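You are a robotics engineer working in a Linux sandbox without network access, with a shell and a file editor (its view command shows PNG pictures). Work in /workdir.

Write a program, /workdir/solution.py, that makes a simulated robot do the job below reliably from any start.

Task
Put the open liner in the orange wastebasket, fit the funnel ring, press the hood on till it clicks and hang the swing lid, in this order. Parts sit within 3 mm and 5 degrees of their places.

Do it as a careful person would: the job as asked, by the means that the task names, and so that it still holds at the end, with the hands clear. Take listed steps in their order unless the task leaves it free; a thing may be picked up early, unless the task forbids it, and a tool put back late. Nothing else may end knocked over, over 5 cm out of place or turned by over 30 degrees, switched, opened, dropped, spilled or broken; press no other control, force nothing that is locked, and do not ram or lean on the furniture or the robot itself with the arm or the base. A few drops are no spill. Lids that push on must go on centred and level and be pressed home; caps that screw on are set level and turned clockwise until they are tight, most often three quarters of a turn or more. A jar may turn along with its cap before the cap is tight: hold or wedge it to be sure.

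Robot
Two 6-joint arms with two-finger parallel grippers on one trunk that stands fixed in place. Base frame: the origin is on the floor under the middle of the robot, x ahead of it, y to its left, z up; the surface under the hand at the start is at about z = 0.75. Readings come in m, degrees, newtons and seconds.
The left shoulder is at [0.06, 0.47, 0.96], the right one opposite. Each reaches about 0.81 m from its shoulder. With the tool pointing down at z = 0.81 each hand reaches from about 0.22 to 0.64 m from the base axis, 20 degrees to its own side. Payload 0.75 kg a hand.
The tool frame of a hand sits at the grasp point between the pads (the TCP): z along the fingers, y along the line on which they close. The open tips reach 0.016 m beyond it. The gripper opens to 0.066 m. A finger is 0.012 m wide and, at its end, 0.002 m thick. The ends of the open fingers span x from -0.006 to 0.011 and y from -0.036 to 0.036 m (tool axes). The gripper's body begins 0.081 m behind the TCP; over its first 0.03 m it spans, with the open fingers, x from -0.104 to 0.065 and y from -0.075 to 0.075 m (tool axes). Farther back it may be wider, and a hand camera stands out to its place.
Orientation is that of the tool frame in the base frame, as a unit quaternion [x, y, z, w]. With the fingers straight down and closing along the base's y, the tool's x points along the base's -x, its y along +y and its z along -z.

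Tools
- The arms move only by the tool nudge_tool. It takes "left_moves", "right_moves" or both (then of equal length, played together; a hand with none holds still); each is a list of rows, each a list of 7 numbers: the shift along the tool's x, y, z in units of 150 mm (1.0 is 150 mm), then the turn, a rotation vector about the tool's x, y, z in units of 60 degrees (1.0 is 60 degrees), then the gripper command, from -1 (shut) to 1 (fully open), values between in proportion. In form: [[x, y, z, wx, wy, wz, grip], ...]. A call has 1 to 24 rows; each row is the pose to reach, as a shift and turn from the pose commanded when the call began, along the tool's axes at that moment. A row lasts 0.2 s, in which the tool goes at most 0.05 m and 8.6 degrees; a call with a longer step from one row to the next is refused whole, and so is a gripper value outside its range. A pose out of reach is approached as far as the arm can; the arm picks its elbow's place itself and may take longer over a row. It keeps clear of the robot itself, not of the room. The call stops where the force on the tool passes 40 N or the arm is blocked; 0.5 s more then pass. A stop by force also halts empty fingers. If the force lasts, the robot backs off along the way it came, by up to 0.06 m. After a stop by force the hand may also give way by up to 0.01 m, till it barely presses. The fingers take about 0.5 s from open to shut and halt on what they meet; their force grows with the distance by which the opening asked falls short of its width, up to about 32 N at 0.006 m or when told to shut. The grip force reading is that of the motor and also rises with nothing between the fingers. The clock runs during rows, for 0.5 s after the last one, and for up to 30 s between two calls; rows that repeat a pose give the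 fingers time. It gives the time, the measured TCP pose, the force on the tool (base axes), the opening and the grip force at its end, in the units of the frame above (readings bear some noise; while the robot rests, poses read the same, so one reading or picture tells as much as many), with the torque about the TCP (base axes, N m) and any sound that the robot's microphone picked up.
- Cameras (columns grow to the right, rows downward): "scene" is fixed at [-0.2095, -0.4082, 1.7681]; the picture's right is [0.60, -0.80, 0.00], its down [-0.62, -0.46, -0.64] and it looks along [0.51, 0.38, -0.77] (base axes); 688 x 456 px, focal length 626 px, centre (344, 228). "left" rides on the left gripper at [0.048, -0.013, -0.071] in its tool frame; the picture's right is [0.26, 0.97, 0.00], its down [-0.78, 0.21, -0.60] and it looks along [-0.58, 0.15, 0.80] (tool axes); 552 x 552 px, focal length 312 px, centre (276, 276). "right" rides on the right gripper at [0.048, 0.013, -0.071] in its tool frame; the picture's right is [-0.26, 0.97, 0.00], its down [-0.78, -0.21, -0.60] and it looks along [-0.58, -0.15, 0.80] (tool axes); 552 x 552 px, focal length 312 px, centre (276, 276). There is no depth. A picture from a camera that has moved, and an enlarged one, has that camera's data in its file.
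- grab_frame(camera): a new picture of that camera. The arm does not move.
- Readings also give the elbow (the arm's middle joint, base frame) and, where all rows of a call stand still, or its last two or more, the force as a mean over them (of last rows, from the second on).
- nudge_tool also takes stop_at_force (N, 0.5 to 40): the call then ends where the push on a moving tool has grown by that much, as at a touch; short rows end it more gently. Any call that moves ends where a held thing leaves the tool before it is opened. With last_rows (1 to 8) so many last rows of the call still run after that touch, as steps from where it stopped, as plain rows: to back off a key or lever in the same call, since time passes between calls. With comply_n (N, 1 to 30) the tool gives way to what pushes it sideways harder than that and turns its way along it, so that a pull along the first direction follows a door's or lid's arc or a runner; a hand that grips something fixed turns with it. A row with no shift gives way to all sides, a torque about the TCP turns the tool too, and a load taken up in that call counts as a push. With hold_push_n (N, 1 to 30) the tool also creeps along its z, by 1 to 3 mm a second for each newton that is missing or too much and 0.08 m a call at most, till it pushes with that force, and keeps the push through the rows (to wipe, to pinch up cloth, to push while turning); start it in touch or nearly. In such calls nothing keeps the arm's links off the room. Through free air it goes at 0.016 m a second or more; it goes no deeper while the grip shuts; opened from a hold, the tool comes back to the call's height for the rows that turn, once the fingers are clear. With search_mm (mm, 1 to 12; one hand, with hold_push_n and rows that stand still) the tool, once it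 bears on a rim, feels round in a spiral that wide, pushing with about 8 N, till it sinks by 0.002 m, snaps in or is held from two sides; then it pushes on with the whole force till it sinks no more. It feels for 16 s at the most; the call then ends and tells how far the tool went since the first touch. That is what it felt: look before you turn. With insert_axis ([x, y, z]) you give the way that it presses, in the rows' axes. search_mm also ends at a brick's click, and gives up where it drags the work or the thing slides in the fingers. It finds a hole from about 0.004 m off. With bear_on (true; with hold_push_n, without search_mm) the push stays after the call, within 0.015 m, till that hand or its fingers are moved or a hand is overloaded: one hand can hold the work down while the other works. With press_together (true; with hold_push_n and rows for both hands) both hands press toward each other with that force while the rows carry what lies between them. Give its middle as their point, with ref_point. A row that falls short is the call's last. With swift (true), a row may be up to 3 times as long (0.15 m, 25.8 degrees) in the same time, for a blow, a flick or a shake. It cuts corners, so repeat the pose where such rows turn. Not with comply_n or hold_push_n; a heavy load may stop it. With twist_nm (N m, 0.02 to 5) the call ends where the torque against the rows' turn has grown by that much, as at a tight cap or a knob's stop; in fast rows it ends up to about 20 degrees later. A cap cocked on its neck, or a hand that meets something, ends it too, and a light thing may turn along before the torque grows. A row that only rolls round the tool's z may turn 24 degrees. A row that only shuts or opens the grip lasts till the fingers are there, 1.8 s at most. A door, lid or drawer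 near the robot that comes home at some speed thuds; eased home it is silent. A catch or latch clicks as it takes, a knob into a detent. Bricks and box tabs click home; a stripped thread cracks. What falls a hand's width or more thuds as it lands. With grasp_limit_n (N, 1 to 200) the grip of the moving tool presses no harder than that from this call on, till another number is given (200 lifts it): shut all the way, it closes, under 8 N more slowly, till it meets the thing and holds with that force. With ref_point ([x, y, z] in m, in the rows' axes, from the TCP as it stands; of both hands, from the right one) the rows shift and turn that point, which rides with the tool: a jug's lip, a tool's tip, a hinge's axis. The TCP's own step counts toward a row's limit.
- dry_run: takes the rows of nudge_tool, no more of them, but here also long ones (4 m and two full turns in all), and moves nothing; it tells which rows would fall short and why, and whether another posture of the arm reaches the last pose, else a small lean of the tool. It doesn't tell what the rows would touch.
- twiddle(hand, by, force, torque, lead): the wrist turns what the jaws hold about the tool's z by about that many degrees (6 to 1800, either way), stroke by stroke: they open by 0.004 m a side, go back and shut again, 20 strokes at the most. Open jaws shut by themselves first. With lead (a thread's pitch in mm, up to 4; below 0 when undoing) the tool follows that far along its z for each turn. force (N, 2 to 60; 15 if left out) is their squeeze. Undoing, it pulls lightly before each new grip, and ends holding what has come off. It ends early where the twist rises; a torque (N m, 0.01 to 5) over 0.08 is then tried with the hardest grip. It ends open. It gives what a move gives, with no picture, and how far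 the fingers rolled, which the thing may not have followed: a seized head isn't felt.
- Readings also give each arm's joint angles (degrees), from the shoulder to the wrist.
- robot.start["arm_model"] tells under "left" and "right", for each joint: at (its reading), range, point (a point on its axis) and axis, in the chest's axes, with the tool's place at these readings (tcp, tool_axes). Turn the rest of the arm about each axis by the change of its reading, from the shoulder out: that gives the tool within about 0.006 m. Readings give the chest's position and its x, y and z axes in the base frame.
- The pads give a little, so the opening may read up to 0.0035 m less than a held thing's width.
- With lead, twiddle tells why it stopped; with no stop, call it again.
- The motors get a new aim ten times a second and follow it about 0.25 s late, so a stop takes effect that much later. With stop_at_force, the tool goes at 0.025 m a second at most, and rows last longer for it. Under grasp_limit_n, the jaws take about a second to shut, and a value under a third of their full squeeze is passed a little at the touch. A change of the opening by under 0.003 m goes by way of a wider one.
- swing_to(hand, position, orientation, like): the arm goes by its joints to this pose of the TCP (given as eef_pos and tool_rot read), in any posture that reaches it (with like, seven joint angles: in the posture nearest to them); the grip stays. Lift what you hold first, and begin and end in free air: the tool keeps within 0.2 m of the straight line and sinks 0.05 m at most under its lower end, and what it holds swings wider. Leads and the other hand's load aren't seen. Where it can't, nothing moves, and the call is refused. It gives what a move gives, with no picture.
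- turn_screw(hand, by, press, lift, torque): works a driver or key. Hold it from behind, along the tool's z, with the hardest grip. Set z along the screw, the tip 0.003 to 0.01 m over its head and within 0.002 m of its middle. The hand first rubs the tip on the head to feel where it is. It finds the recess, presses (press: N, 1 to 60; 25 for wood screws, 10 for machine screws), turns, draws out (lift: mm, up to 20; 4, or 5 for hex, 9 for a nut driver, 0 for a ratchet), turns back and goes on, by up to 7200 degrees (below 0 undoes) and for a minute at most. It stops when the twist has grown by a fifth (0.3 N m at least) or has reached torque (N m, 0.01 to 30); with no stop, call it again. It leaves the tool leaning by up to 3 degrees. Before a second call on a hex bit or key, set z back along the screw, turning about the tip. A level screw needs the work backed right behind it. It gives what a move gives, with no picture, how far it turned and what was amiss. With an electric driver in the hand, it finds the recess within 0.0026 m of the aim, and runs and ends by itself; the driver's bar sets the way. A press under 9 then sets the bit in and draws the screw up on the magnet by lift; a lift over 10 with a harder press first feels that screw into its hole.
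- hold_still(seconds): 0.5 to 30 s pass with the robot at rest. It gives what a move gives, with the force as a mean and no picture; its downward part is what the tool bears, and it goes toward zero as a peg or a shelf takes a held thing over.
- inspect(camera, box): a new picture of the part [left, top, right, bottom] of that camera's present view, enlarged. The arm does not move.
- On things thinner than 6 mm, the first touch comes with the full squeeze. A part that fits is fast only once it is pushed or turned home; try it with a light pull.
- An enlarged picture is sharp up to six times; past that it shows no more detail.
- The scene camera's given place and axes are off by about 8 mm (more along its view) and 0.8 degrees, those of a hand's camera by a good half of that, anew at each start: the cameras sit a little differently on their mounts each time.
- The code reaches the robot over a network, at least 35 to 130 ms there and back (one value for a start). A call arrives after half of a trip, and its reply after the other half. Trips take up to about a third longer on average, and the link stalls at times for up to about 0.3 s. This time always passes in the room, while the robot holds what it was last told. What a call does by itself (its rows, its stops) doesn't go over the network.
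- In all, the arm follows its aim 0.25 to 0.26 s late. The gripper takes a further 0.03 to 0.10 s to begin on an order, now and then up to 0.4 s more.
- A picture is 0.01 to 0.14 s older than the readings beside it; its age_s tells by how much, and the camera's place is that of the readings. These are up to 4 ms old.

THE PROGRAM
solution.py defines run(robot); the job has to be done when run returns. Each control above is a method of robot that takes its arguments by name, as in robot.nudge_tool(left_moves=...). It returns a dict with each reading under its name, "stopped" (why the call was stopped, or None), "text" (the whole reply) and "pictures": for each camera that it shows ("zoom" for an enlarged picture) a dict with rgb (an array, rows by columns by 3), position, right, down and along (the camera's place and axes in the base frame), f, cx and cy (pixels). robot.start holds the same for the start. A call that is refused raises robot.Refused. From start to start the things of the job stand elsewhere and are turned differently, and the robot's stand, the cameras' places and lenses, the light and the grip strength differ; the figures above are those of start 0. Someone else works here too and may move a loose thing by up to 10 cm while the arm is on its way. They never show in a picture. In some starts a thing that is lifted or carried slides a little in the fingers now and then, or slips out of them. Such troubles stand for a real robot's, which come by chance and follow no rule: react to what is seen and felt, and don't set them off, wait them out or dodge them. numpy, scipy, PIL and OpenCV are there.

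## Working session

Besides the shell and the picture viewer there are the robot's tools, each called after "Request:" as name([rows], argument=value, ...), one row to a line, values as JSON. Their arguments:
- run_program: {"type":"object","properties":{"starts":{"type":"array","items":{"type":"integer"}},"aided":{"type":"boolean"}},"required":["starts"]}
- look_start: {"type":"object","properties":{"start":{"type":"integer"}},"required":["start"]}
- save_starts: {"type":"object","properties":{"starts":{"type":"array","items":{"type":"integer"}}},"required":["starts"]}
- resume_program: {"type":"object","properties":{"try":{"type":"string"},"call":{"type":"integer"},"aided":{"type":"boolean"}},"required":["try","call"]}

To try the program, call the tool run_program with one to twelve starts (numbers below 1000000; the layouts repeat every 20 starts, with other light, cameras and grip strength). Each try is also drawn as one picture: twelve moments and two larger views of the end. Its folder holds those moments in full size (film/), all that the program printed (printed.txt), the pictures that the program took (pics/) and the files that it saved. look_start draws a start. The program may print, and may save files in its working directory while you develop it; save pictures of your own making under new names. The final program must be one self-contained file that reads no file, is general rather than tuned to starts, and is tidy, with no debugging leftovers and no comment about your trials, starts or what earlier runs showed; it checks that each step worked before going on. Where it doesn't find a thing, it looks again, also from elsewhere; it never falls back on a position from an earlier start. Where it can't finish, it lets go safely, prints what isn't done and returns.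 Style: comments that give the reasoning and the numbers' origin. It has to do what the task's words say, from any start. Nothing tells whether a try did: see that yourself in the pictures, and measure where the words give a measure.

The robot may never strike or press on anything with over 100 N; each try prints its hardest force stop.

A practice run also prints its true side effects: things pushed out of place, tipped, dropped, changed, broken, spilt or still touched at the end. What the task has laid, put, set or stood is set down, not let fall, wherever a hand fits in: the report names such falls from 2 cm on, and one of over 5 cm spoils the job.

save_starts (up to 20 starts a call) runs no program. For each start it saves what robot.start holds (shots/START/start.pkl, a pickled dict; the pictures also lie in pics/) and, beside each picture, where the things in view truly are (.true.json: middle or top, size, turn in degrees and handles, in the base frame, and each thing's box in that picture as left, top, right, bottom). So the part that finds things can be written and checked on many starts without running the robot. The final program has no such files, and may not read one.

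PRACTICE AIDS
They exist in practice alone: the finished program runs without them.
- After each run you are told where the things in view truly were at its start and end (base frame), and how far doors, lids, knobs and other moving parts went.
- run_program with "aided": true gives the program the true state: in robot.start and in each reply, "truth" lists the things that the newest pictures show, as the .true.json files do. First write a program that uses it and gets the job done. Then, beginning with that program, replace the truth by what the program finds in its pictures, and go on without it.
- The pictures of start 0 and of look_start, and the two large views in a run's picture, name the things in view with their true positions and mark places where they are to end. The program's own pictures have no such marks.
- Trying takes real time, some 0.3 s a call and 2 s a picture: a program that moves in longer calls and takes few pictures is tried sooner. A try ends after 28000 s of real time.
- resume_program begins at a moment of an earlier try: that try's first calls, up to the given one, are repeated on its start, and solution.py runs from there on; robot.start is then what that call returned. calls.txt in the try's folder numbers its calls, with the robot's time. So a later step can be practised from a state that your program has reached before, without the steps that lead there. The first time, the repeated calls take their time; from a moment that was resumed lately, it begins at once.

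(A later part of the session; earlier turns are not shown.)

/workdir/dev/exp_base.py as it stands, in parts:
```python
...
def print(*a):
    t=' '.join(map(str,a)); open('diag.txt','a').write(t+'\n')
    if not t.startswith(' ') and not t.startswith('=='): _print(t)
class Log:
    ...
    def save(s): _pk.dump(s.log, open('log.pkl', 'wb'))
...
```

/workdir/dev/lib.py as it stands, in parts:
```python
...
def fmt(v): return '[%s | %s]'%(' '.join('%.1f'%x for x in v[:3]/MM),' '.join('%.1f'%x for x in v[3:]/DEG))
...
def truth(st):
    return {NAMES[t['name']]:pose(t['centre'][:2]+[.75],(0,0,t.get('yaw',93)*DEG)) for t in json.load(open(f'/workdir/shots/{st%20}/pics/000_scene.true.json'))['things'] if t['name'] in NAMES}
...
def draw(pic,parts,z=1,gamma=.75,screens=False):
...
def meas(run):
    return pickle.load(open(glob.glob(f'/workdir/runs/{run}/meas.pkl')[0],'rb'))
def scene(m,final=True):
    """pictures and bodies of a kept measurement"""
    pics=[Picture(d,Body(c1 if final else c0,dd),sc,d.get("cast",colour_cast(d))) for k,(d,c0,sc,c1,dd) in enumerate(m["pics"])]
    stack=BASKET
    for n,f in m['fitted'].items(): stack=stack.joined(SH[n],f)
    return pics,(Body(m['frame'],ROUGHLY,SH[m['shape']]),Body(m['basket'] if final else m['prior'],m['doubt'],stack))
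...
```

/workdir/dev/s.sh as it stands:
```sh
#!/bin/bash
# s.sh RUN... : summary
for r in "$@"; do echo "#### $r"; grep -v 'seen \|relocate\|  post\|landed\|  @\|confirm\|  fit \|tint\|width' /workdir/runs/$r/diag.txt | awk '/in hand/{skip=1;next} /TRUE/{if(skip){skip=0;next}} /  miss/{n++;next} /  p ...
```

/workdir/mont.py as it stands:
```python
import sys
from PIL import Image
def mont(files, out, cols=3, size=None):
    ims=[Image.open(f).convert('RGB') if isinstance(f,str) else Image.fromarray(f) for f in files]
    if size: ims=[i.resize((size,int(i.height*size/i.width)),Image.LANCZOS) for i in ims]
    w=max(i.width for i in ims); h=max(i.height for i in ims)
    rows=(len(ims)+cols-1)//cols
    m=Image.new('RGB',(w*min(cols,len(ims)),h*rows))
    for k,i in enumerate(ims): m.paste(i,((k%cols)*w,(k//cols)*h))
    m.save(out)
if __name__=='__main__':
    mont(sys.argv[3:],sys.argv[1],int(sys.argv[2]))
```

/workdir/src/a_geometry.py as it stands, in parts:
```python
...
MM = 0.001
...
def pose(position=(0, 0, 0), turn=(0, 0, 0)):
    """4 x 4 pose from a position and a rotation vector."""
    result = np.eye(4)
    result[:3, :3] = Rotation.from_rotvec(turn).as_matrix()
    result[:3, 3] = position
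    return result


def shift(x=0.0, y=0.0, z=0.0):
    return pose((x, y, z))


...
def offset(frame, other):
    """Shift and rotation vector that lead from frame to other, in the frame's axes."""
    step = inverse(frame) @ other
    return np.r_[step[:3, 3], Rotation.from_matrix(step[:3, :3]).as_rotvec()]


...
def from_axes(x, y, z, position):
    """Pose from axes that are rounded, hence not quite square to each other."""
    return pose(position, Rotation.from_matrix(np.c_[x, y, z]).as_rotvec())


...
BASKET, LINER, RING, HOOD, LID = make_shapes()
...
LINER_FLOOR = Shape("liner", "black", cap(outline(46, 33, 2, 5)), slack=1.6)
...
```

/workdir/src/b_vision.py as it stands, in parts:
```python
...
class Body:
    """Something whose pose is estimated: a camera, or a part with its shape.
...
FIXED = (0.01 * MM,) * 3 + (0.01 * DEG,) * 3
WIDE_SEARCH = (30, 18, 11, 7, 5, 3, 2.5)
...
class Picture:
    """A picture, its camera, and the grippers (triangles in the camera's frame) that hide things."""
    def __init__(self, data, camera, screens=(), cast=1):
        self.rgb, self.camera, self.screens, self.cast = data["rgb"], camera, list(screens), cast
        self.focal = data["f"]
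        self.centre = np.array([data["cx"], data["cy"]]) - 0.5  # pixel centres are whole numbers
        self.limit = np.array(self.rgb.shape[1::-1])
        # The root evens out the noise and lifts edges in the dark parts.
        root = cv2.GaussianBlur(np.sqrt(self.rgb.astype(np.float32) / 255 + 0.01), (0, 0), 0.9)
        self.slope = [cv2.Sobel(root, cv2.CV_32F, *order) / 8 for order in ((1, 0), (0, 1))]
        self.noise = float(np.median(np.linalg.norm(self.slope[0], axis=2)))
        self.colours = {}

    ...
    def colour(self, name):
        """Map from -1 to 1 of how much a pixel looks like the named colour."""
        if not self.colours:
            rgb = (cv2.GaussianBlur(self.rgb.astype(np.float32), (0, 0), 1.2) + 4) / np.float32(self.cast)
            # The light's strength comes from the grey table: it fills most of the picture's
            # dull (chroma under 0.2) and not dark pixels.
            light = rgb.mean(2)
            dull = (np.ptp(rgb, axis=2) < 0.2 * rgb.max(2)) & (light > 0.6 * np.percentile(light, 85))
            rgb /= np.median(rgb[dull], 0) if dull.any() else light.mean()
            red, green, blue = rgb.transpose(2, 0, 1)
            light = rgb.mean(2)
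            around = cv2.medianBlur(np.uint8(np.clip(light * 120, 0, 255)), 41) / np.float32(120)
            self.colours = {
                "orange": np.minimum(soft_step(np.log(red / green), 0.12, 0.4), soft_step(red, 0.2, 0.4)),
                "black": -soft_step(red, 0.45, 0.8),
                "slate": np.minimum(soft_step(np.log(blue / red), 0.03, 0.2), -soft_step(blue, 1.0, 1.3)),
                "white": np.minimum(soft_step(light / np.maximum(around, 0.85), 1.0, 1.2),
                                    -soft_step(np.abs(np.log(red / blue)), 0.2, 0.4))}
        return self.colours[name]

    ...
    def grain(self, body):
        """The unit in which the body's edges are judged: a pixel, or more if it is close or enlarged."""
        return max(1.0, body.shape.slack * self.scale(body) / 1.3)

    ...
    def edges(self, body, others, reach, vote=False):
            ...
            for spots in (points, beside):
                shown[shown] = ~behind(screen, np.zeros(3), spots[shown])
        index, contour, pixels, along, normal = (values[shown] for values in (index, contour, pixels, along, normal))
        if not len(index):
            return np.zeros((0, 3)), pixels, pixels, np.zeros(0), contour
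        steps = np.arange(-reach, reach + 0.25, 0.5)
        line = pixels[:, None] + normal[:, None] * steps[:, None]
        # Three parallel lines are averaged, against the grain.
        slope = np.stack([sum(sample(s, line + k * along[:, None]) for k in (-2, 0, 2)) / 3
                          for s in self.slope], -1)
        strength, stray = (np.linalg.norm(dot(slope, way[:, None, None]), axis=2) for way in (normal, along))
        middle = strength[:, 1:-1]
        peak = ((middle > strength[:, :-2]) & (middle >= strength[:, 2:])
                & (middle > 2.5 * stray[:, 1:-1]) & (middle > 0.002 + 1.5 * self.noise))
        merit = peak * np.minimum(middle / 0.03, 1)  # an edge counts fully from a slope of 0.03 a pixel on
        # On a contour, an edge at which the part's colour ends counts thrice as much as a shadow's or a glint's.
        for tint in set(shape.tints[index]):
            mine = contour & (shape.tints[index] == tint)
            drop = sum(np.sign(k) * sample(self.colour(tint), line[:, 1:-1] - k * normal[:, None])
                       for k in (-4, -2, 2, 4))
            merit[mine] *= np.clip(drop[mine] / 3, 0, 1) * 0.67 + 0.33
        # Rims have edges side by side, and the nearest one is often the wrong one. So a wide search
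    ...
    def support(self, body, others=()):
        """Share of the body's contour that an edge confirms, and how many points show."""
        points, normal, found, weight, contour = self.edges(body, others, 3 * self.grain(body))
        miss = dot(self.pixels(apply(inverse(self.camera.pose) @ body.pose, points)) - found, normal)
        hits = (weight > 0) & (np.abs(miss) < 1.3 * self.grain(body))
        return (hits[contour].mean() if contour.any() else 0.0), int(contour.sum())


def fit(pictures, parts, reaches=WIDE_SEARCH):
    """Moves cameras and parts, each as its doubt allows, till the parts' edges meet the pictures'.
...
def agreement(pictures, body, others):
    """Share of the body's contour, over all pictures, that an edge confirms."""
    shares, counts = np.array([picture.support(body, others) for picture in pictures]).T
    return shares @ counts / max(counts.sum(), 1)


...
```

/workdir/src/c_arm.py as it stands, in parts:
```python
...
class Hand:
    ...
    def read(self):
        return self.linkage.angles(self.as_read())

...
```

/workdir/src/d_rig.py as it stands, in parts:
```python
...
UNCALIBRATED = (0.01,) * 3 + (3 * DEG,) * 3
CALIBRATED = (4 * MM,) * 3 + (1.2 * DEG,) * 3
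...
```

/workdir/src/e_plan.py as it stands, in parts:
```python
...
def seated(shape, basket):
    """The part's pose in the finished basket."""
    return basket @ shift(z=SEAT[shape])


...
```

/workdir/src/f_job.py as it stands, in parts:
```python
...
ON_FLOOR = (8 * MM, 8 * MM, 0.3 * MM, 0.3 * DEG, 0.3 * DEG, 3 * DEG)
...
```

```bash
cd /workdir; for r in 400 409; do echo == $r; awk '{c=($4=="nudge_tool")?".":(($4=="grab_frame")?"G":(($4=="inspect")?"I":"h")); if(c=="G"||c=="I") printf "%s%d ", c,$2; else if(c==".") printf "."} END{print ""}' runs/045_start$r/calls.txt | fold -w 200; done; dev/s.sh 046_start403 046_start400 046_start409; grep -B8 'Trouble' runs/046_start403/diag.txt | cut -c1-200
```

```text
== 400
...G9 .G15 .G21 ..G31 .G36 .G43 ...G59 ...G72 ...I90 .I93 ..G98 .G100 ....G109 ....I120 .I123 ....I134 .I137 ................I185 ...I196 ....G213 ...................I255 ....I274 ....G291 ...........
.........I341 ...I352 ....G369 ....................I419 ...I430 ....I450 .I454 ..G460 .G462 ........G478 ......I499 .I502 G502 .....I516 .I519 G519 ..I527 .I531 G531 ...............I566 .I570 ...I582 
.I587 ..G592 .G596 ........G612 ........G629 ..G635 .G639 ...I654 .I660 ..G665 .G668 ....G679 ..G685 .G689 ...I704 .I709 ..G714 .G717 .......G731 .....I749 .I753 G753 .....I766 .I769 G769 ..I779 .I783
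 G783 ....I804 .I807 ...G820 ........G842 ................I884 .I890 ..G898 .G900 ........G917 .....I931 .I934 G934 .....I947 .I950 G951 ..I960 .I963 G963 ....I979 .I982 .
== 409
...G9 .G15 .G21 ..G30 .G35 .G41 ...G57 ...G69 ....I89 .I92 ..G102 .G104 .....G114 .....I127 .I131 ..I138 .I141 ..................I191 ....I210 ....G226 .................I264 ....I281 ....G298 ........
...........I345 ...I355 ...I373 .I376 ..G386 .G388 ...G394 ....I406 .I410 G410 ...I419 .I422 G422 ..I429 .I432 G432 ...............I465 .I468 ...G478 ............I509 .I512 ...I526 .I530 ..G540 .G543 
.....G553 .....I567 .I570 G570 .....I585 .I588 G588 ..I598 .I601 G601 ....I618 .I621 ...G634 ......G648 ...............I686 .I692 ..G698 .G701 ....G709 ........G733 .G736 .G738 .G741 .G744 .G748 ..G75
4 .G756 .G759 .G762 .G765 .G769 ..G772 .G777 ...I793 .I796 ...I811 .I815 ..G826 .G829 ........G845 ....I853 .I856 G856 ..I863 .I866 G866 ..I875 .I878 G878 ....I893 .I896 .
#### 046_start403
== liner ['l 43,46/0 l 8 t 67 c5', 'r 60,-33/0 l48 t -2 c17'] 69.1
(3 looks) above left [6.8 6.9 -0.0 | -0.1 -0.0 -0.3]
 above right [8.0 6.5 -0.0 | 0.0 -0.0 -0.5]
 sits [7.4 6.7 -0.0 | -0.0 -0.0 -0.4]
 TRUE liner [ 7. 7. -13.] yaw tilt 0 0.886
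== nudge right 1 7.5 [0.7 2.4 -41.8 | 7.0 16.0 1.0] 264.7
 gauge 0.036 0.0
 TRUE liner [ 0.7 6.7 -13. ] yaw tilt 0 0.886
 above right [1.6 5.6 -0.0 | 0.0 -0.0 -1.2]
 above left [1.1 5.8 -0.0 | -0.0 -0.1 -0.9]
 sits [1.4 5.7 -0.0 | 0.0 -0.0 -1.0]
 TRUE liner [ 1. 5.7 -13. ] yaw tilt 0 0.886
== nudge right 2 6.4 [4.3 2.4 -47.8 | -24.9 -10.8 177.0] 325.3
 gauge 0.036 0.0
 TRUE liner [ -0.7 1.9 -13. ] yaw tilt 0 0.887
 above left [0.1 2.6 -0.0 | -0.0 -0.0 -0.2]
 above right [0.7 2.3 -0.0 | 0.1 0.0 -0.2]
 sits [0.4 2.5 -0.0 | 0.0 0.0 -0.2]
 TRUE liner [ -0.1 3.2 -13. ] yaw tilt 0 0.886
== nudge right 2 2.6 [1.9 2.4 -47.8 | -24.9 -10.8 177.0] 403.8
 gauge 0.036 0.2
 TRUE liner [ -0.9 -0.4 -12. ] yaw tilt 0 0.888
 above right [-0.1 0.5 -0.0 | 0.0 0.0 -0.1]
 above left [-0.7 0.7 -0.0 | -0.0 -0.0 -0.1]
 sits [-0.4 0.6 -0.0 | 0.0 0.0 -0.1]
 TRUE liner [ -0.4 0.9 -13. ] yaw tilt 0 0.886
== funnel ring ['r 62,0/35 l 8 t -19 c5'] 480.1
(3 looks) went in [3.2 -1.5 2.2 | -0.6 -0.9 -0.2] highest 3.9 [2.5, 4.3, 0.7]
 sits [-2.3 1.8 2.5 | 0.3 0.7 0.3]
 TRUE funnel ring [-2.4 3.4 65. ] yaw 0.0 tilt 0 0 
== hood ['r 61,0/0 l 8 t 31 c0'] 652.5
(2 looks) went in [-2.9 1.9 0.3 | -0.8 0.2 0.4] highest 1.5 [2.1, 2.5, -1.6]
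 sits [-0.4 -0.4 4.3 | -0.1 -0.4 -0.0]
 TRUE hood [ 0. 0. 92.] yaw -1.0 tilt 0 0 
 press [30.0 -57.0 18.0 | -9.6 34.0 -86.1] [-30.0 57.0 18.0 | -16.1 15.5 91.3]
 push 0.75 [-4.2, 6.2, 5.9] [-2.9, -2.1, 7.0] [ 2.3 -2.5 9.2] [2.9 0.8 6.3]
 !! 381 nudge_tool snap None
 push 1.0 [-4.4, 6.9, 8.3] [-4.8, -2.8, 7.9] [ 2.2 -2.1 8.7] [2.5 1. 5.2]
== swing lid ['l 0,0/0 l 8 t -55 c2', 'r 0,0/0 l48 t -62 c9'] 836.1
Trouble: the wastebasket is not where it was.
== swing lid ['r 0,0/0 l48 t -63 c9'] 947.1
(2 looks) went in [0.4 0.1 0.8 | 0.4 0.2 -0.2] highest 1.3 [1.0, 1.7, -0.2]
 sits [-1.8 -0.0 1.2 | 0.4 -0.4 -0.2]
Done.
cpu 139
#### 046_start400
== liner ['l 46,46/0 l 0 t -4 c2'] 74.0
(2 looks) above right [1.3 -2.0 -0.0 | 0.1 -0.1 -0.6]
 above left [0.0 -2.0 -0.0 | -0.1 0.0 -0.9]
 sits [0.7 -2.0 -0.0 | 0.0 -0.0 -0.8]
 TRUE liner [ 0. 3. -13.] yaw tilt 0 0.886
== nudge left 0 2.5 [8.9 2.4 -53.8 | 7.0 -0.0 -0.0] 198.2
 gauge 0.0354 0.1
 TRUE liner [ -2. 0. -13.] yaw tilt 0 0.886
 above left [1.2 -0.4 -0.0 | -0.1 0.0 0.8]
 above right [1.8 -1.0 -0.0 | 0.1 -0.0 0.9]
 sits [1.5 -0.7 -0.0 | -0.0 0.0 0.9]
 TRUE liner [ -2. 1. -13.] yaw tilt 0 0.886
== funnel ring ['r 0,47/40 l 0 t 999 c8'] 258.7
Trouble: the funnel ring is not where it was.
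== funnel ring ['r -20,47/40 l 8 t 27 c8'] 327.8
(2 looks) went in [0.5 -0.6 3.0 | 0.8 0.1 -0.1] highest 4.0 [2.1, 3.9, -0.2]
 sits [1.4 -2.7 1.0 | -0.2 0.2 -0.4]
 TRUE funnel ring [ 0. 3. 65.] yaw 0.0 tilt 0 0 
== nudge left 2 2.9 [-5.1 -33.0 -11.0 | -37.4 -0.0 176.1] 449.1
 TRUE funnel ring [-0. -1. 66.] yaw 0.0 tilt 0 0 
 sits [1.7 0.2 1.9 | 0.2 0.4 0.0]
 TRUE funnel ring [ 0. 0. 65.] yaw 0.0 tilt 0 0 
== hood ['r 61,0/0 l16 t 177 c2'] 500.3
(2 looks) went in [-2.2 2.4 -2.2 | -0.2 0.4 -0.0] highest -1.4 [-0.9, 0.2, -2.7]
 sits [1.2 0.1 2.1 | 0.4 0.5 -0.1]
 TRUE hood [ 0. 0. 92.] yaw 0.0 tilt 0 0 
 press [55.0 -57.0 18.0 | 23.5 27.6 96.4] [-55.0 57.0 18.0 | 31.0 0.4 -175.9]
 push 0.75 [-3.0, 2.9, 6.0] [2.1, 0.6, 8.8] [ 3.3 -0.3 5.9] [1.2 0.8 5.1]
 !! 315 nudge_tool snap None
 push 1.0 [-4.0, 4.6, 8.0] [0.6, 1.4, 6.4] [ 2.9 -0.8 5. ] [0.6 0.6 4. ]
== swing lid ['l 0,0/0 l16 t -80 c5'] 664.4
(2 looks) went in [1.2 0.0 0.6 | -0.5 -0.1 0.3] highest 1.1 [-2.0, 2.3, -1.1]
 sits [1.9 0.4 1.4 | 0.0 -0.0 0.1]
Done.
cpu 95
#### 046_start409
== liner ['l -46,46/0 l 0 t-107 c3'] 72.1
(2 looks) above right [-1.9 -2.5 -0.0 | -0.0 0.0 1.3]
 above left [-3.1 -1.3 -0.0 | -0.0 0.0 1.1]
 sits [-2.5 -1.9 -0.0 | -0.0 0.0 1.2]
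 TRUE liner [ 1.7 1.5 -13. ] yaw tilt 0 0.886
== nudge right 3 3.0 [-7.0 2.4 -41.8 | -24.9 -10.8 177.0] 213.2
 gauge 0.0361 0.2
 TRUE liner [ -0.2 1. -13. ] yaw tilt 0 0.886
 above left [0.5 -1.7 -0.0 | -0.0 -0.1 1.7]
 above right [0.5 -2.5 -0.0 | -0.0 0.0 1.6]
 sits [0.5 -2.1 -0.0 | -0.0 -0.0 1.7]
 TRUE liner [ -0.2 1. -13. ] yaw tilt 0 0.886
== nudge right 0 3.1 [-18.6 2.4 -53.8 | 7.0 8.0 0.5] 273.1
 gauge 0.0361 0.1
 TRUE liner [ 0. 0. -12.] yaw tilt 0 0.888
 above right [0.2 -2.1 -0.0 | -0.0 0.0 1.1]
 above left [0.3 -1.2 -0.0 | -0.0 -0.1 1.2]
 sits [0.2 -1.6 -0.0 | -0.0 -0.0 1.2]
 TRUE liner [ -0.2 1. -13. ] yaw tilt 0 0.886
== funnel ring ['r 0,47/40 l 0 t 78 c3'] 351.1
(2 looks) went in [-1.1 -0.2 1.0 | -0.4 0.3 -0.4] highest 1.9 [3.3, 3.5, -0.4]
 sits [-0.7 -3.7 2.0 | 0.3 0.2 0.1]
 TRUE funnel ring [ 1.2 3.4 65. ] yaw 0.0 tilt 0 0 
== nudge left 2 3.9 [0.9 -33.0 -11.0 | -12.6 -0.0 179.6] 470.8
 TRUE funnel ring [ 1.2 -0.7 66. ] yaw 0.0 tilt 0 0 
 sits [-0.7 -0.9 2.0 | 0.3 0.2 0.2]
 TRUE funnel ring [ 2.2 -0.5 65. ] yaw 0.0 tilt 0 0 
== hood ['r 61,0/0 l24 t -23 c1'] 517.3
(2 looks) went in [2.0 3.1 2.7 | 0.4 -0.3 0.2] highest 3.6 [1.3, 2.1, -0.9]
 sits [0.1 -2.5 3.6 | 0.1 0.4 0.2]
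 TRUE hood [ 0. 0. 92.] yaw 0.0 tilt 0 0 
 press [0.0 -57.0 18.0 | 31.6 6.0 21.0] [-0.0 57.0 18.0 | -17.6 14.5 100.1]
 push 0.75 [-2.3, 2.9, 6.4] [-1.0, -0.9, 6.9] [ 2.3 -2.2 6.5] [1.6 1.4 5.2]
 !! 326 nudge_tool snap None
 push 1.0 [-1.3, 0.8, 8.5] [-1.1, -2.2, 7.5] [ 2.5 -2.3 5.3] [1.6 1.1 3.9]
== swing lid ['l 0,0/0 l16 t 59 c3'] 673.1
(2 looks) went in [-0.8 0.6 0.8 | -0.0 0.1 -0.0] highest 1.0 [2.4, -2.0, -0.1]
 sits [0.9 0.6 1.5 | -0.5 -0.7 0.5]
 TRUE swing lid [ 0. 0. 106.] yaw 0.0 tilt 0 0 
Done.
cpu 83
  width 0.005 25.0
  @ 403 release
  seen left swing lid 13 [-0.0 0.0 -1.2 | 0.1 0.2 0.0]
  relocate 0.55/599 [3.3 -5.4 0.0 | -0.0 0.0 0.2]
  relocate 0.55/599 [3.6 -5.3 0.0 | -0.0 0.0 0.1]
  relocate 0.55/599 [3.0 -5.5 0.0 | -0.0 0.0 0.2]
  relocate 0.55/599 [3.4 -5.3 0.0 | -0.0 0.0 0.1]
  relocate 0.55/599 [3.2 -5.5 0.0 | -0.0 0.0 0.2]
Trouble: the wastebasket is not where it was.
```

```bash
cd /workdir/dev && grep -n 'relocate\|  fit \|confirm\|==\|Trouble\|@' ../runs/046_start403/diag.txt | cut -c1-130 | sed -n '20,200p' | grep -v '@' | tail -62; cat t_pic.py
```

```text
113:  relocate 0.82/388 [0.8 -2.5 0.0 | 0.0 0.0 0.1]
115:  confirm 0.89/306 [-0.1 0.2 0.4 | -0.1 0.1 -0.1]
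116:  confirm 0.90/280 [0.2 0.8 0.5 | 0.1 -0.1 0.2]
120:  fit 3 of 3 0.69/324 0.64/273 0.72/372 0.86/241 0.65/221 0.50/153 cam [2.3 8.7 1.5 | 2.7 0.1 0.2] basket [-0.1 0.0 0.0 | -0.0
125:  fit 3 of 1 0.69/373 0.90/213 0.79/313 0.65/221 0.69/220 0.60/94 cam [0.5 1.3 2.6 | 0.7 -0.1 -0.1] basket [0.1 -0.2 0.1 | 0.0
130:  fit 3 of 1 0.79/310 0.66/227 0.68/372 0.91/226 0.58/222 0.50/100 cam [1.9 1.8 -3.5 | -0.3 -0.0 -0.4] basket [0.0 -0.1 0.0 | 
135:  fit 3 of 1 0.70/341 0.93/191 0.78/328 0.74/186 0.58/212 0.66/76 cam [2.2 -7.6 2.0 | -0.8 -0.1 -1.3] basket [0.9 -1.1 0.2 | 0
142:  fit 1 of 1 0.85/450 0.92/179 0.76/410 0.87/144 cam [-0.6 0.7 0.0 | 0.2 -0.1 0.1] basket [-0.1 0.5 0.1 | -0.1 -0.0 0.1]
147:== hood ['r 61,0/0 l 8 t  31 c0'] 652.5
148:  relocate 0.74/596 [1.5 -1.7 0.0 | -0.0 -0.0 0.0]
149:  relocate 0.74/596 [1.7 -1.6 0.0 | -0.0 -0.0 -0.0]
150:  relocate 0.74/596 [1.3 -1.8 0.0 | -0.0 -0.0 0.0]
151:  relocate 0.74/596 [1.5 -1.6 0.0 | -0.0 -0.0 0.0]
152:  relocate 0.74/596 [1.4 -1.8 0.0 | -0.0 -0.0 0.0]
155:  relocate 0.73/642 [1.2 2.7 0.0 | -0.0 -0.0 0.6]
156:  relocate 0.50/642 [6.7 -1.5 -0.0 | 0.0 0.0 -0.3]
157:  relocate 0.71/642 [1.3 2.6 0.0 | -0.0 -0.0 0.6]
158:  relocate 0.72/642 [1.6 3.0 0.0 | -0.0 -0.0 0.6]
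159:  relocate 0.43/642 [12.0 -6.7 -0.0 | 0.0 0.0 -0.8]
163:  relocate 0.75/405 [1.5 1.9 0.0 | -0.0 -0.0 0.1]
164:  relocate 0.75/405 [1.6 1.9 0.0 | -0.0 -0.0 0.1]
165:  relocate 0.75/405 [1.5 1.9 0.0 | -0.0 -0.0 0.1]
166:  relocate 0.75/405 [1.5 1.9 0.0 | -0.0 -0.0 0.1]
167:  relocate 0.68/416 [4.5 -2.1 -0.0 | -0.0 0.0 0.2]
169:  confirm 0.79/229 [-0.6 -0.2 0.1 | 0.1 0.1 -0.1]
170:  confirm 0.79/229 [-0.6 -0.2 0.0 | 0.1 0.1 -0.2]
171:  confirm 0.84/163 [0.2 -0.1 0.5 | 0.4 -0.3 0.1]
175:  fit 3 of 2 0.74/371 0.79/399 0.61/454 0.83/401 0.75/88 0.99/147 cam [3.3 1.9 3.9 | 1.0 -0.1 -0.1] basket [-0.1 0.2 -0.1 | 0.
180:  fit 3 of 1 0.66/489 0.84/430 0.75/387 0.74/431 0.82/89 0.92/190 cam [-0.1 -1.0 1.0 | 0.1 -0.1 -0.4] basket [0.1 0.0 -0.0 | 0
185:  fit 11 of 1 0.63/339 0.71/208 0.67/411 0.67/201 0.93/81 0.74/84 cam [0.4 2.0 0.2 | 1.2 -1.0 0.1] basket [-0.9 1.1 -0.3 | 0.5
192:  fit 5 of 1 0.51/466 0.69/207 0.75/465 0.70/223 cam [0.7 -0.9 0.0 | 0.2 0.1 0.0] basket [1.0 0.8 -0.2 | 0.2 0.2 0.2]
198:  confirm 0.74/240 [-0.7 -4.1 3.1 | 0.6 0.1 -0.1]
199:  confirm 0.87/253 [3.3 -3.8 5.4 | 0.6 1.2 -0.2]
200:  confirm 0.85/218 [-2.2 -1.2 -1.9 | 0.1 -0.3 0.2]
213:== swing lid ['l 0,0/0 l 8 t -55 c2', 'r 0,0/0 l48 t -62 c9'] 836.1
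215:  relocate 0.94/192 [0.7 2.8 0.0 | -0.0 0.0 -0.3]
217:  confirm 0.97/155 [-0.2 0.3 0.7 | -0.0 0.3 0.0]
218:  confirm 0.95/130 [-0.3 -0.4 0.3 | -0.2 -0.0 -0.1]
223:  relocate 0.55/599 [3.3 -5.4 0.0 | -0.0 0.0 0.2]
224:  relocate 0.55/599 [3.6 -5.3 0.0 | -0.0 0.0 0.1]
225:  relocate 0.55/599 [3.0 -5.5 0.0 | -0.0 0.0 0.2]
226:  relocate 0.55/599 [3.4 -5.3 0.0 | -0.0 0.0 0.1]
227:  relocate 0.55/599 [3.2 -5.5 0.0 | -0.0 0.0 0.2]
228:Trouble: the wastebasket is not where it was.
232:== swing lid ['r 0,0/0 l48 t -63 c9'] 947.1
233:  relocate 0.58/599 [4.9 -4.4 0.0 | -0.0 0.0 0.2]
234:  relocate 0.58/599 [5.1 -4.3 0.0 | -0.0 -0.0 0.1]
235:  relocate 0.56/600 [4.3 -4.6 0.0 | -0.0 -0.0 0.1]
236:  relocate 0.57/599 [4.8 -4.3 0.0 | -0.0 0.0 0.1]
237:  relocate 0.58/599 [4.8 -4.5 0.0 | -0.0 0.0 0.2]
240:  relocate 0.65/615 [6.9 -4.7 0.0 | -0.0 -0.0 0.2]
241:  relocate 0.65/615 [7.1 -4.6 0.0 | -0.0 -0.0 0.1]
242:  relocate 0.65/615 [6.7 -4.7 0.0 | -0.0 -0.0 0.2]
243:  relocate 0.63/614 [7.0 -4.1 0.0 | -0.0 -0.0 0.1]
244:  relocate 0.65/615 [6.9 -4.8 0.0 | -0.0 -0.0 0.2]
248:  relocate 0.93/168 [-1.7 -1.8 0.0 | 0.0 0.0 -0.1]
250:  confirm 0.97/142 [0.3 0.5 0.3 | 0.2 -0.1 0.1]
251:  confirm 0.96/133 [0.1 -0.0 0.3 | 0.0 0.1 0.1]
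255:  fit 3 of 2 0.73/124 0.75/373 0.75/126 0.57/447 0.96/95 0.91/22 cam [-1.4 2.7 2.3 | -0.3 0.3 0.7] basket [-0.1 0.1 -0.0 | 0.0
260:  fit 1 of 1 0.81/124 0.58/399 0.87/122 0.77/382 0.96/95 0.87/114 cam [0.4 0.8 1.4 | 0.7 -0.1 -0.6] basket [-0.0 -0.1 0.0 | 0.
265:  fit 1 of 1 0.95/85 0.83/369 0.65/72 0.59/375 0.90/58 0.77/121 cam [0.7 0.1 -0.4 | -0.3 0.1 -0.0] basket [0.1 0.7 -0.0 | 0.1 
272:  fit 1 of 1 0.73/111 0.63/449 0.84/148 0.79/504 cam [-0.0 0.2 -0.1 | 0.1 0.0 -0.0] basket [-0.2 0.7 -0.0 | 0.0 0.2 -0.1]
from lib import *
# t_pic.py RUN statecall call... : pictures with the finger model
run=sys.argv[1]
log=pickle.load(open(glob.glob(f'/workdir/runs/{run}*/log.pkl')[0],'rb'))
start=log[0][2]; ims=[]
for h in HANDS:
    m,q=camera_mount(h,start['pictures'][h]); print(h,m[:3,3]/MM,q)
for i in map(int,sys.argv[2:]):
    n,kw,r=log[i]; h=kw['camera']; m,q=camera_mount(h,start['pictures'][h])
    rd=[x[2] for x in log[:i] if 'left_eef_pos' in x[2]][-1]
    d=r['pictures'].get('zoom') or r['pictures'][h]
    p=Picture(d,None,[apply(inverse(m),gripper_surface(rd[h+'_gripper_width']))])
    ims.append(draw(p,[],screens=True))
mont(ims,'/workdir/v/see.png',3 if len(ims)>4 else 2)
```

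```bash
cd /workdir/dev && cat > t_low.py <<'E'
from lib import *
from PIL import Image
run='046_start403'; M=meas(run); ims=[]
for m in (M[-3],M[-5]):
    pics,b=scene(m)
    for p in pics[:2]:
        print(m['shape'],p.noise,p.rgb.mean(),p.grain(b[1]),[p.support(x,b) for x in b]); ims.append(draw(p,b,z=1.3,gamma=.6))
Image.fromarray(np.vstack([np.hstack(ims[:2]),np.hstack(ims[2:])])).save('/workdir/v/low.png')
E
python3 t_low.py
```

```text
swing lid 0.005348054692149162 57.19939569768256 1.0 [(np.float64(0.8145161290322581), 124), (np.float64(0.5839598997493735), 399)]
swing lid 0.004486602731049061 65.1730783536372 1.0 [(np.float64(0.8688524590163934), 122), (np.float64(0.7696335078534031), 382)]
hood 0.00475861132144928 68.8498203721207 1.0 [(np.float64(0.48068669527896996), 466), (np.float64(0.3058252427184466), 206)]
hood 0.0039533581584692 72.53891208079536 1.0 [(np.float64(0.5870967741935483), 465), (np.float64(0.5758928571428571), 224)]
```

View /workdir/v/low.png

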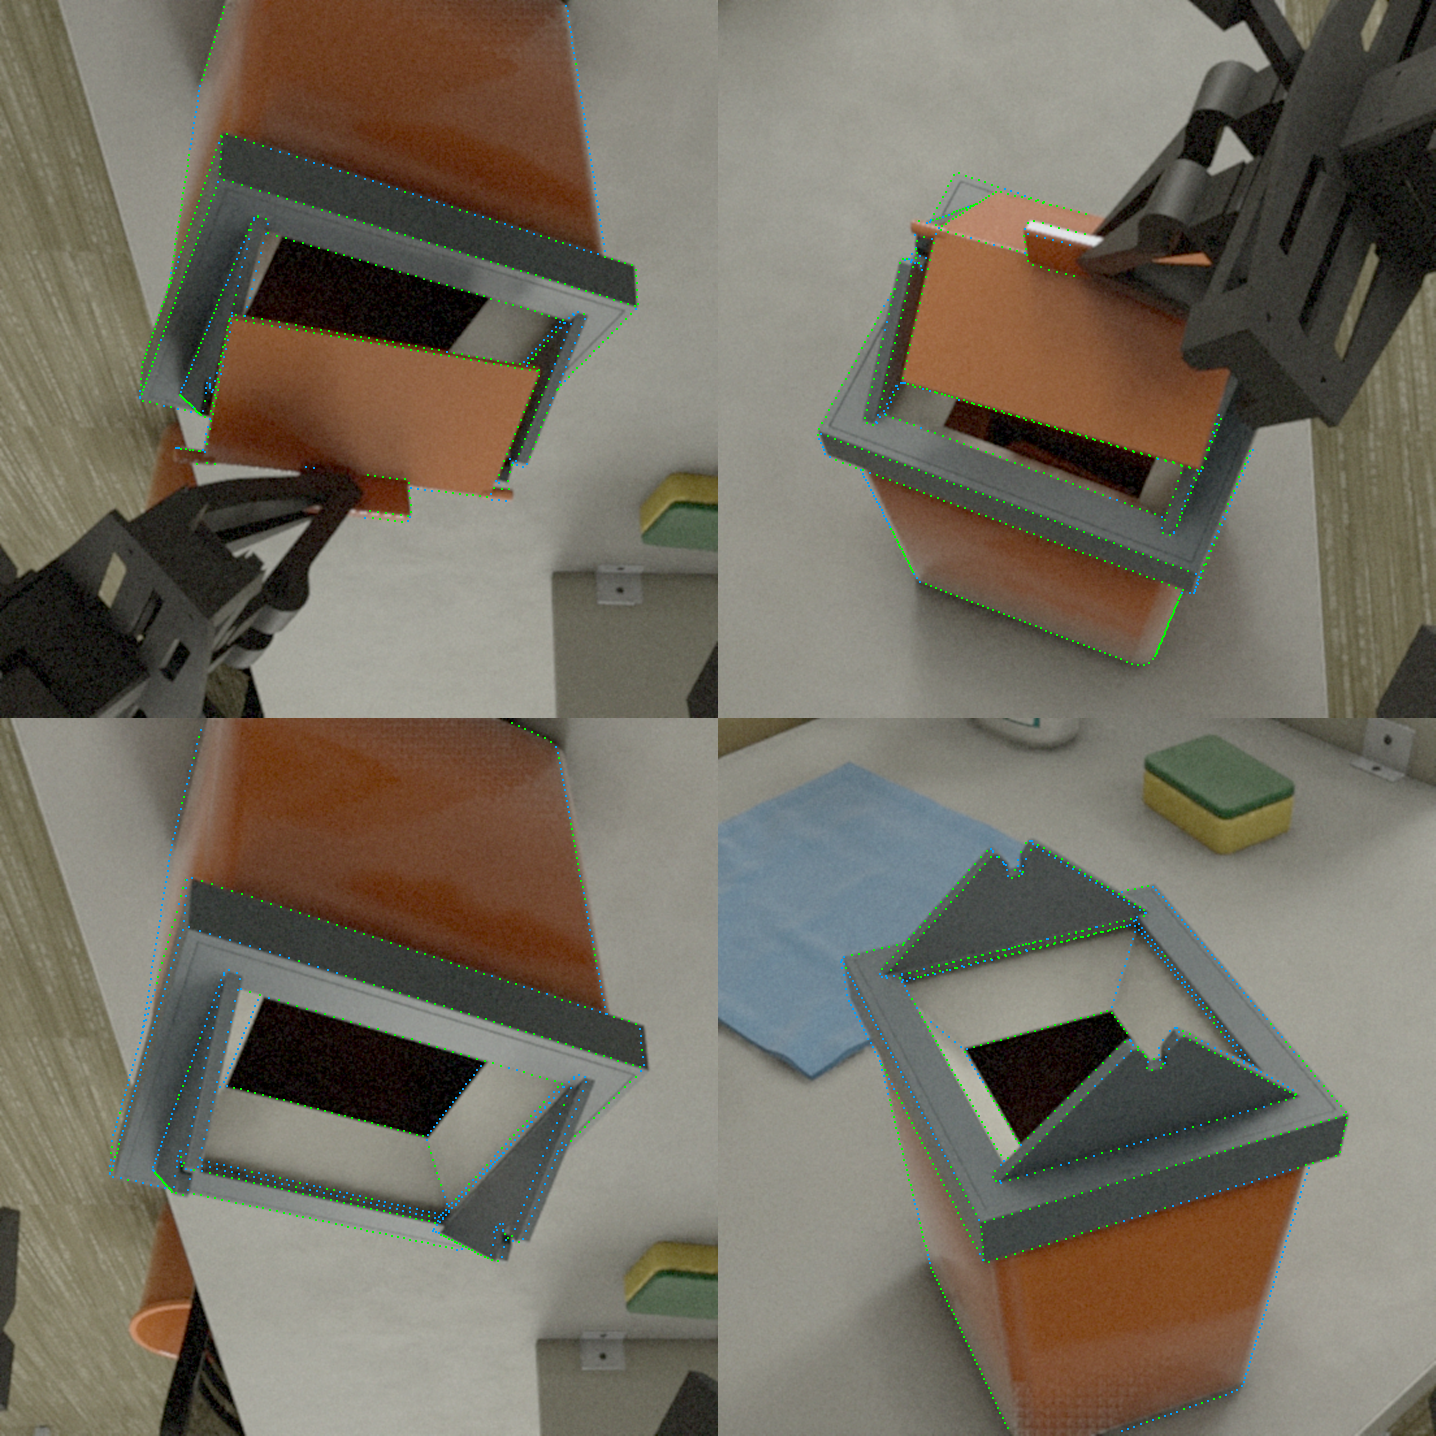

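```bash
cd /workdir/dev && ls ../runs/045_start403/pics | sed -n '40,60p' && cat > t_403.py <<'E'
from lib import *
from PIL import Image
run=sys.argv[1]; ims=[]
B=truth(int(run[-3:]))[BASKET]
for f in sorted(glob.glob(f'/workdir/runs/{run}/pics/*zoom*.png'))[int(sys.argv[2]):int(sys.argv[3])]:
    j=json.load(open(f[:-4]+'.json')); d=dict(j,rgb=np.array(Image.open(f).convert('RGB')))
    cam=from_axes(j['right'],j['down'],j['along'],j['position'])
    p=Picture(d,Body(cam,UNCALIBRATED)); st=Body(B,FIXED,BASKET)
    fit([p],[st],(60,40)+WIDE_SEARCH); p.camera.doubt=np.array(CALIBRATED)
    part=Body(seated(LINER,B),ON_FLOOR,LINER_FLOOR); fit([p],[part,st])
    print(f[-24:],fmt(offset(seated(LINER,B),part.pose)),'%.2f %.2f'%tuple(p.support(b,(part,st))[0] for b in (part,st)))
    ims.append(draw(p,(part,st),gamma=.6))
mont(ims,'/workdir/v/see.png',4)
E
python3 t_403.py 045_start403 8 20
```

```text
089_right.png
099_right.json
099_right.png
106_zoom.json
106_zoom.png
110_zoom.json
110_zoom.png
113_zoom.json
113_zoom.png
116_zoom.json
116_zoom.png
120_zoom.json
120_zoom.png
123_zoom.json
123_zoom.png
147_zoom.json
147_zoom.png
152_zoom.json
152_zoom.png
157_right.json
157_right.png
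art403/pics/147_zoom.png [4.5 7.4 0.0 | 0.0 0.0 -0.6] 0.93 0.89
art403/pics/152_zoom.png [4.4 -2.6 0.0 | -0.0 0.0 -1.3] 0.94 0.81
art403/pics/179_zoom.png [1.9 -0.4 0.0 | -0.0 0.0 -1.5] 0.94 0.85
art403/pics/185_zoom.png [1.9 5.8 0.0 | 0.0 0.0 -1.2] 0.94 0.89
art403/pics/215_zoom.png [3.1 2.3 0.0 | 0.0 0.0 -2.9] 0.93 0.91
art403/pics/222_zoom.png [2.8 -2.0 0.0 | -0.0 0.0 -3.3] 0.93 0.93
art403/pics/250_zoom.png [5.2 -1.8 0.0 | -0.0 0.0 -0.3] 0.94 0.86
art403/pics/256_zoom.png [3.2 6.4 0.0 | -0.0 0.0 0.4] 0.96 0.81
art403/pics/284_zoom.png [0.2 5.0 0.0 | 0.0 0.0 0.8] 0.95 0.90
art403/pics/289_zoom.png [0.8 -1.7 0.0 | -0.0 0.0 0.2] 0.91 0.85
art403/pics/317_zoom.png [2.8 -2.6 0.0 | -0.0 0.0 -2.3] 0.94 0.92
art403/pics/322_zoom.png [3.1 0.6 0.0 | 0.0 0.0 -1.9] 0.96 0.88
```

```bash
cd /workdir/dev && cat > t_noise.py <<'E'
from lib import *
for f in sorted(glob.glob('/workdir/runs/04[0-9]*/meas.pkl')):
    run=f.split('/')[3]; out=[]
    M=[m for m in meas(run) if m['shape'] in('hood','swing lid')]
    for m in M[1::3]:
        pics,b=scene(m); out.append('%.1f:%.2f/%.2f'%(pics[0].noise*1000,agreement(pics[:2],b[0],b),agreement(pics[:2],b[1],b)))
    print(run,*out)
E
time python3 t_noise.py; nproc
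```

```text
040_start159 2.4:0.38/0.69 2.2:0.86/0.86 1.9:0.94/0.85
040_start160 2.5:0.78/0.87 3.2:0.83/0.70 2.7:0.90/0.75
040_start161 2.1:0.82/0.84 2.2:0.83/0.72 2.0:0.86/0.80
040_start162 2.6:0.45/0.63 1.8:0.91/0.86 2.2:0.89/0.85
040_start183 2.2:0.83/0.91 1.9:0.85/0.85
040_start203 4.3:0.82/0.83 2.6:0.73/0.65 2.3:0.85/0.72
041_start164 2.3:0.81/0.81 2.8:0.83/0.70 4.7:0.77/0.78 4.5:0.82/0.78
041_start165 4.3:0.79/0.88 3.0:0.80/0.71 3.0:0.84/0.77
041_start166 5.2:0.77/0.88 2.2:0.89/0.73 2.8:0.83/0.77
041_start168 2.8:0.74/0.77 3.6:0.89/0.83 2.9:0.86/0.86
041_start169 2.5:0.80/0.81 3.0:0.87/0.76 2.6:0.94/0.78
041_start170 2.6:0.78/0.85 4.9:0.85/0.78 3.9:0.91/0.82
041_start171 4.0:0.78/0.78 3.8:0.80/0.66 3.9:0.79/0.69 3.7:0.81/0.68 3.9:0.81/0.60 2.7:0.78/0.73
041_start172 4.0:0.67/0.70 3.1:0.76/0.75 3.7:0.86/0.76
041_start173 4.1:0.77/0.83 2.0:0.86/0.80 2.2:0.86/0.83
041_start175 2.1:0.78/0.92 1.8:0.87/0.74 1.8:0.89/0.74 1.5:0.86/0.78
041_start177 3.0:0.79/0.80 2.8:0.42/0.29 2.2:0.80/0.84
041_start223 2.2:0.79/0.87 2.2:0.77/0.73 1.9:0.90/0.77
043_start306 2.6:0.70/0.78 3.8:0.82/0.76 3.4:0.85/0.78
043_start314 4.5:0.80/0.87 4.4:0.86/0.74 4.1:0.84/0.79
043_start323 3.0:0.80/0.89 2.3:0.84/0.69 2.4:0.80/0.64 2.5:0.83/0.66 2.4:0.92/0.79
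043_start333
044_start326 2.5:0.80/0.86 1.9:0.82/0.75 2.5:0.83/0.81
044_start333 2.3:0.79/0.88 2.5:0.83/0.77 2.7:0.79/0.79
044_start343 3.4:0.73/0.86 3.4:0.83/0.66 2.8:0.94/0.76
044_start355 2.6:0.76/0.82 2.6:0.87/0.74 2.3:0.83/0.77
046_start400 1.8:0.74/0.86 3.0:0.79/0.71 2.4:0.93/0.75
046_start403 5.3:0.72/0.80 4.7:0.76/0.62 4.6:0.79/0.71
046_start409 2.6:0.73/0.85 2.3:0.82/0.73 2.1:0.88/0.82
2
real	0m35.401s
user	0m55.914s
sys	0m2.905s
```

```bash
cd /workdir/dev && cat > t_noise2.py <<'E'
from lib import *
src=open('/workdir/src/b_vision.py').read()
def variant(pairs):
    s=src
    for a,b in pairs: assert a in s; s=s.replace(a,b)
    g=dict(globals()); exec(s,g); return g
V={'now':variant([]),
 '5 lines':variant([('for k in (-2, 0, 2)) / 3','for k in (-4, -2, 0, 2, 4)) / 5'),('0.002 + 1.5 * self.noise','0.002 + 1.2 * self.noise')]),
 'blur':variant([('(0, 0), 0.9)\n        self.slope','(0, 0), 1.3)\n        self.slope')]),
 'both':variant([('(0, 0), 0.9)\n        self.slope','(0, 0), 1.2)\n        self.slope'),('for k in (-2, 0, 2)) / 3','for k in (-4, -2, 0, 2, 4)) / 5'),('0.002 + 1.5 * self.noise','0.0015 + 1.2 * self.noise')])}
for run in ('046_start403','041_start172','046_start409'):
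    M=[m for m in meas(run) if m['shape']!='liner']
    for n,g in V.items():
        R=[]
        for m in M[::2]:
            _,b=scene(m); pics=[g['Picture'](d,Body(c1,dd),sc,d.get('cast',1)) for d,c0,sc,c1,dd in m['pics'][:2]]
            w=[Body(x.pose@shift(7*MM,7*MM,0),FIXED,x.shape) for x in b]
            R.append([agreement(pics,x,b) for x in b]+[agreement(pics,x,w) for x in w])
        R=np.array(R); print(run,'%-8s'%n,'mean',R.mean(0).round(2),'min',R.min(0)[:2].round(2),'max wrong',R.max(0)[2:].round(2))
E
time python3 t_noise2.py
```

```text
046_start403 now      mean [0.73 0.7  0.12 0.16] min [0.53 0.45] max wrong [0.16 0.23]
046_start403 5 lines  mean [0.73 0.71 0.12 0.16] min [0.55 0.45] max wrong [0.15 0.22]
046_start403 blur     mean [0.69 0.67 0.09 0.13] min [0.48 0.4 ] max wrong [0.14 0.17]
046_start403 both     mean [0.71 0.69 0.12 0.15] min [0.51 0.4 ] max wrong [0.17 0.19]
041_start172 now      mean [0.75 0.78 0.1  0.17] min [0.67 0.7 ] max wrong [0.21 0.27]
041_start172 5 lines  mean [0.76 0.78 0.11 0.18] min [0.68 0.7 ] max wrong [0.21 0.28]
041_start172 blur     mean [0.73 0.76 0.08 0.14] min [0.61 0.69] max wrong [0.19 0.24]
041_start172 both     mean [0.74 0.77 0.09 0.16] min [0.63 0.69] max wrong [0.19 0.26]
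046_start409 now      mean [0.83 0.84 0.11 0.16] min [0.69 0.77] max wrong [0.22 0.18]
046_start409 5 lines  mean [0.84 0.85 0.11 0.17] min [0.69 0.77] max wrong [0.22 0.22]
046_start409 blur     mean [0.79 0.8  0.09 0.13] min [0.65 0.74] max wrong [0.19 0.15]
046_start409 both     mean [0.81 0.82 0.1  0.15] min [0.67 0.75] max wrong [0.19 0.21]
real	0m31.101s
user	0m55.723s
sys	0m1.584s
```

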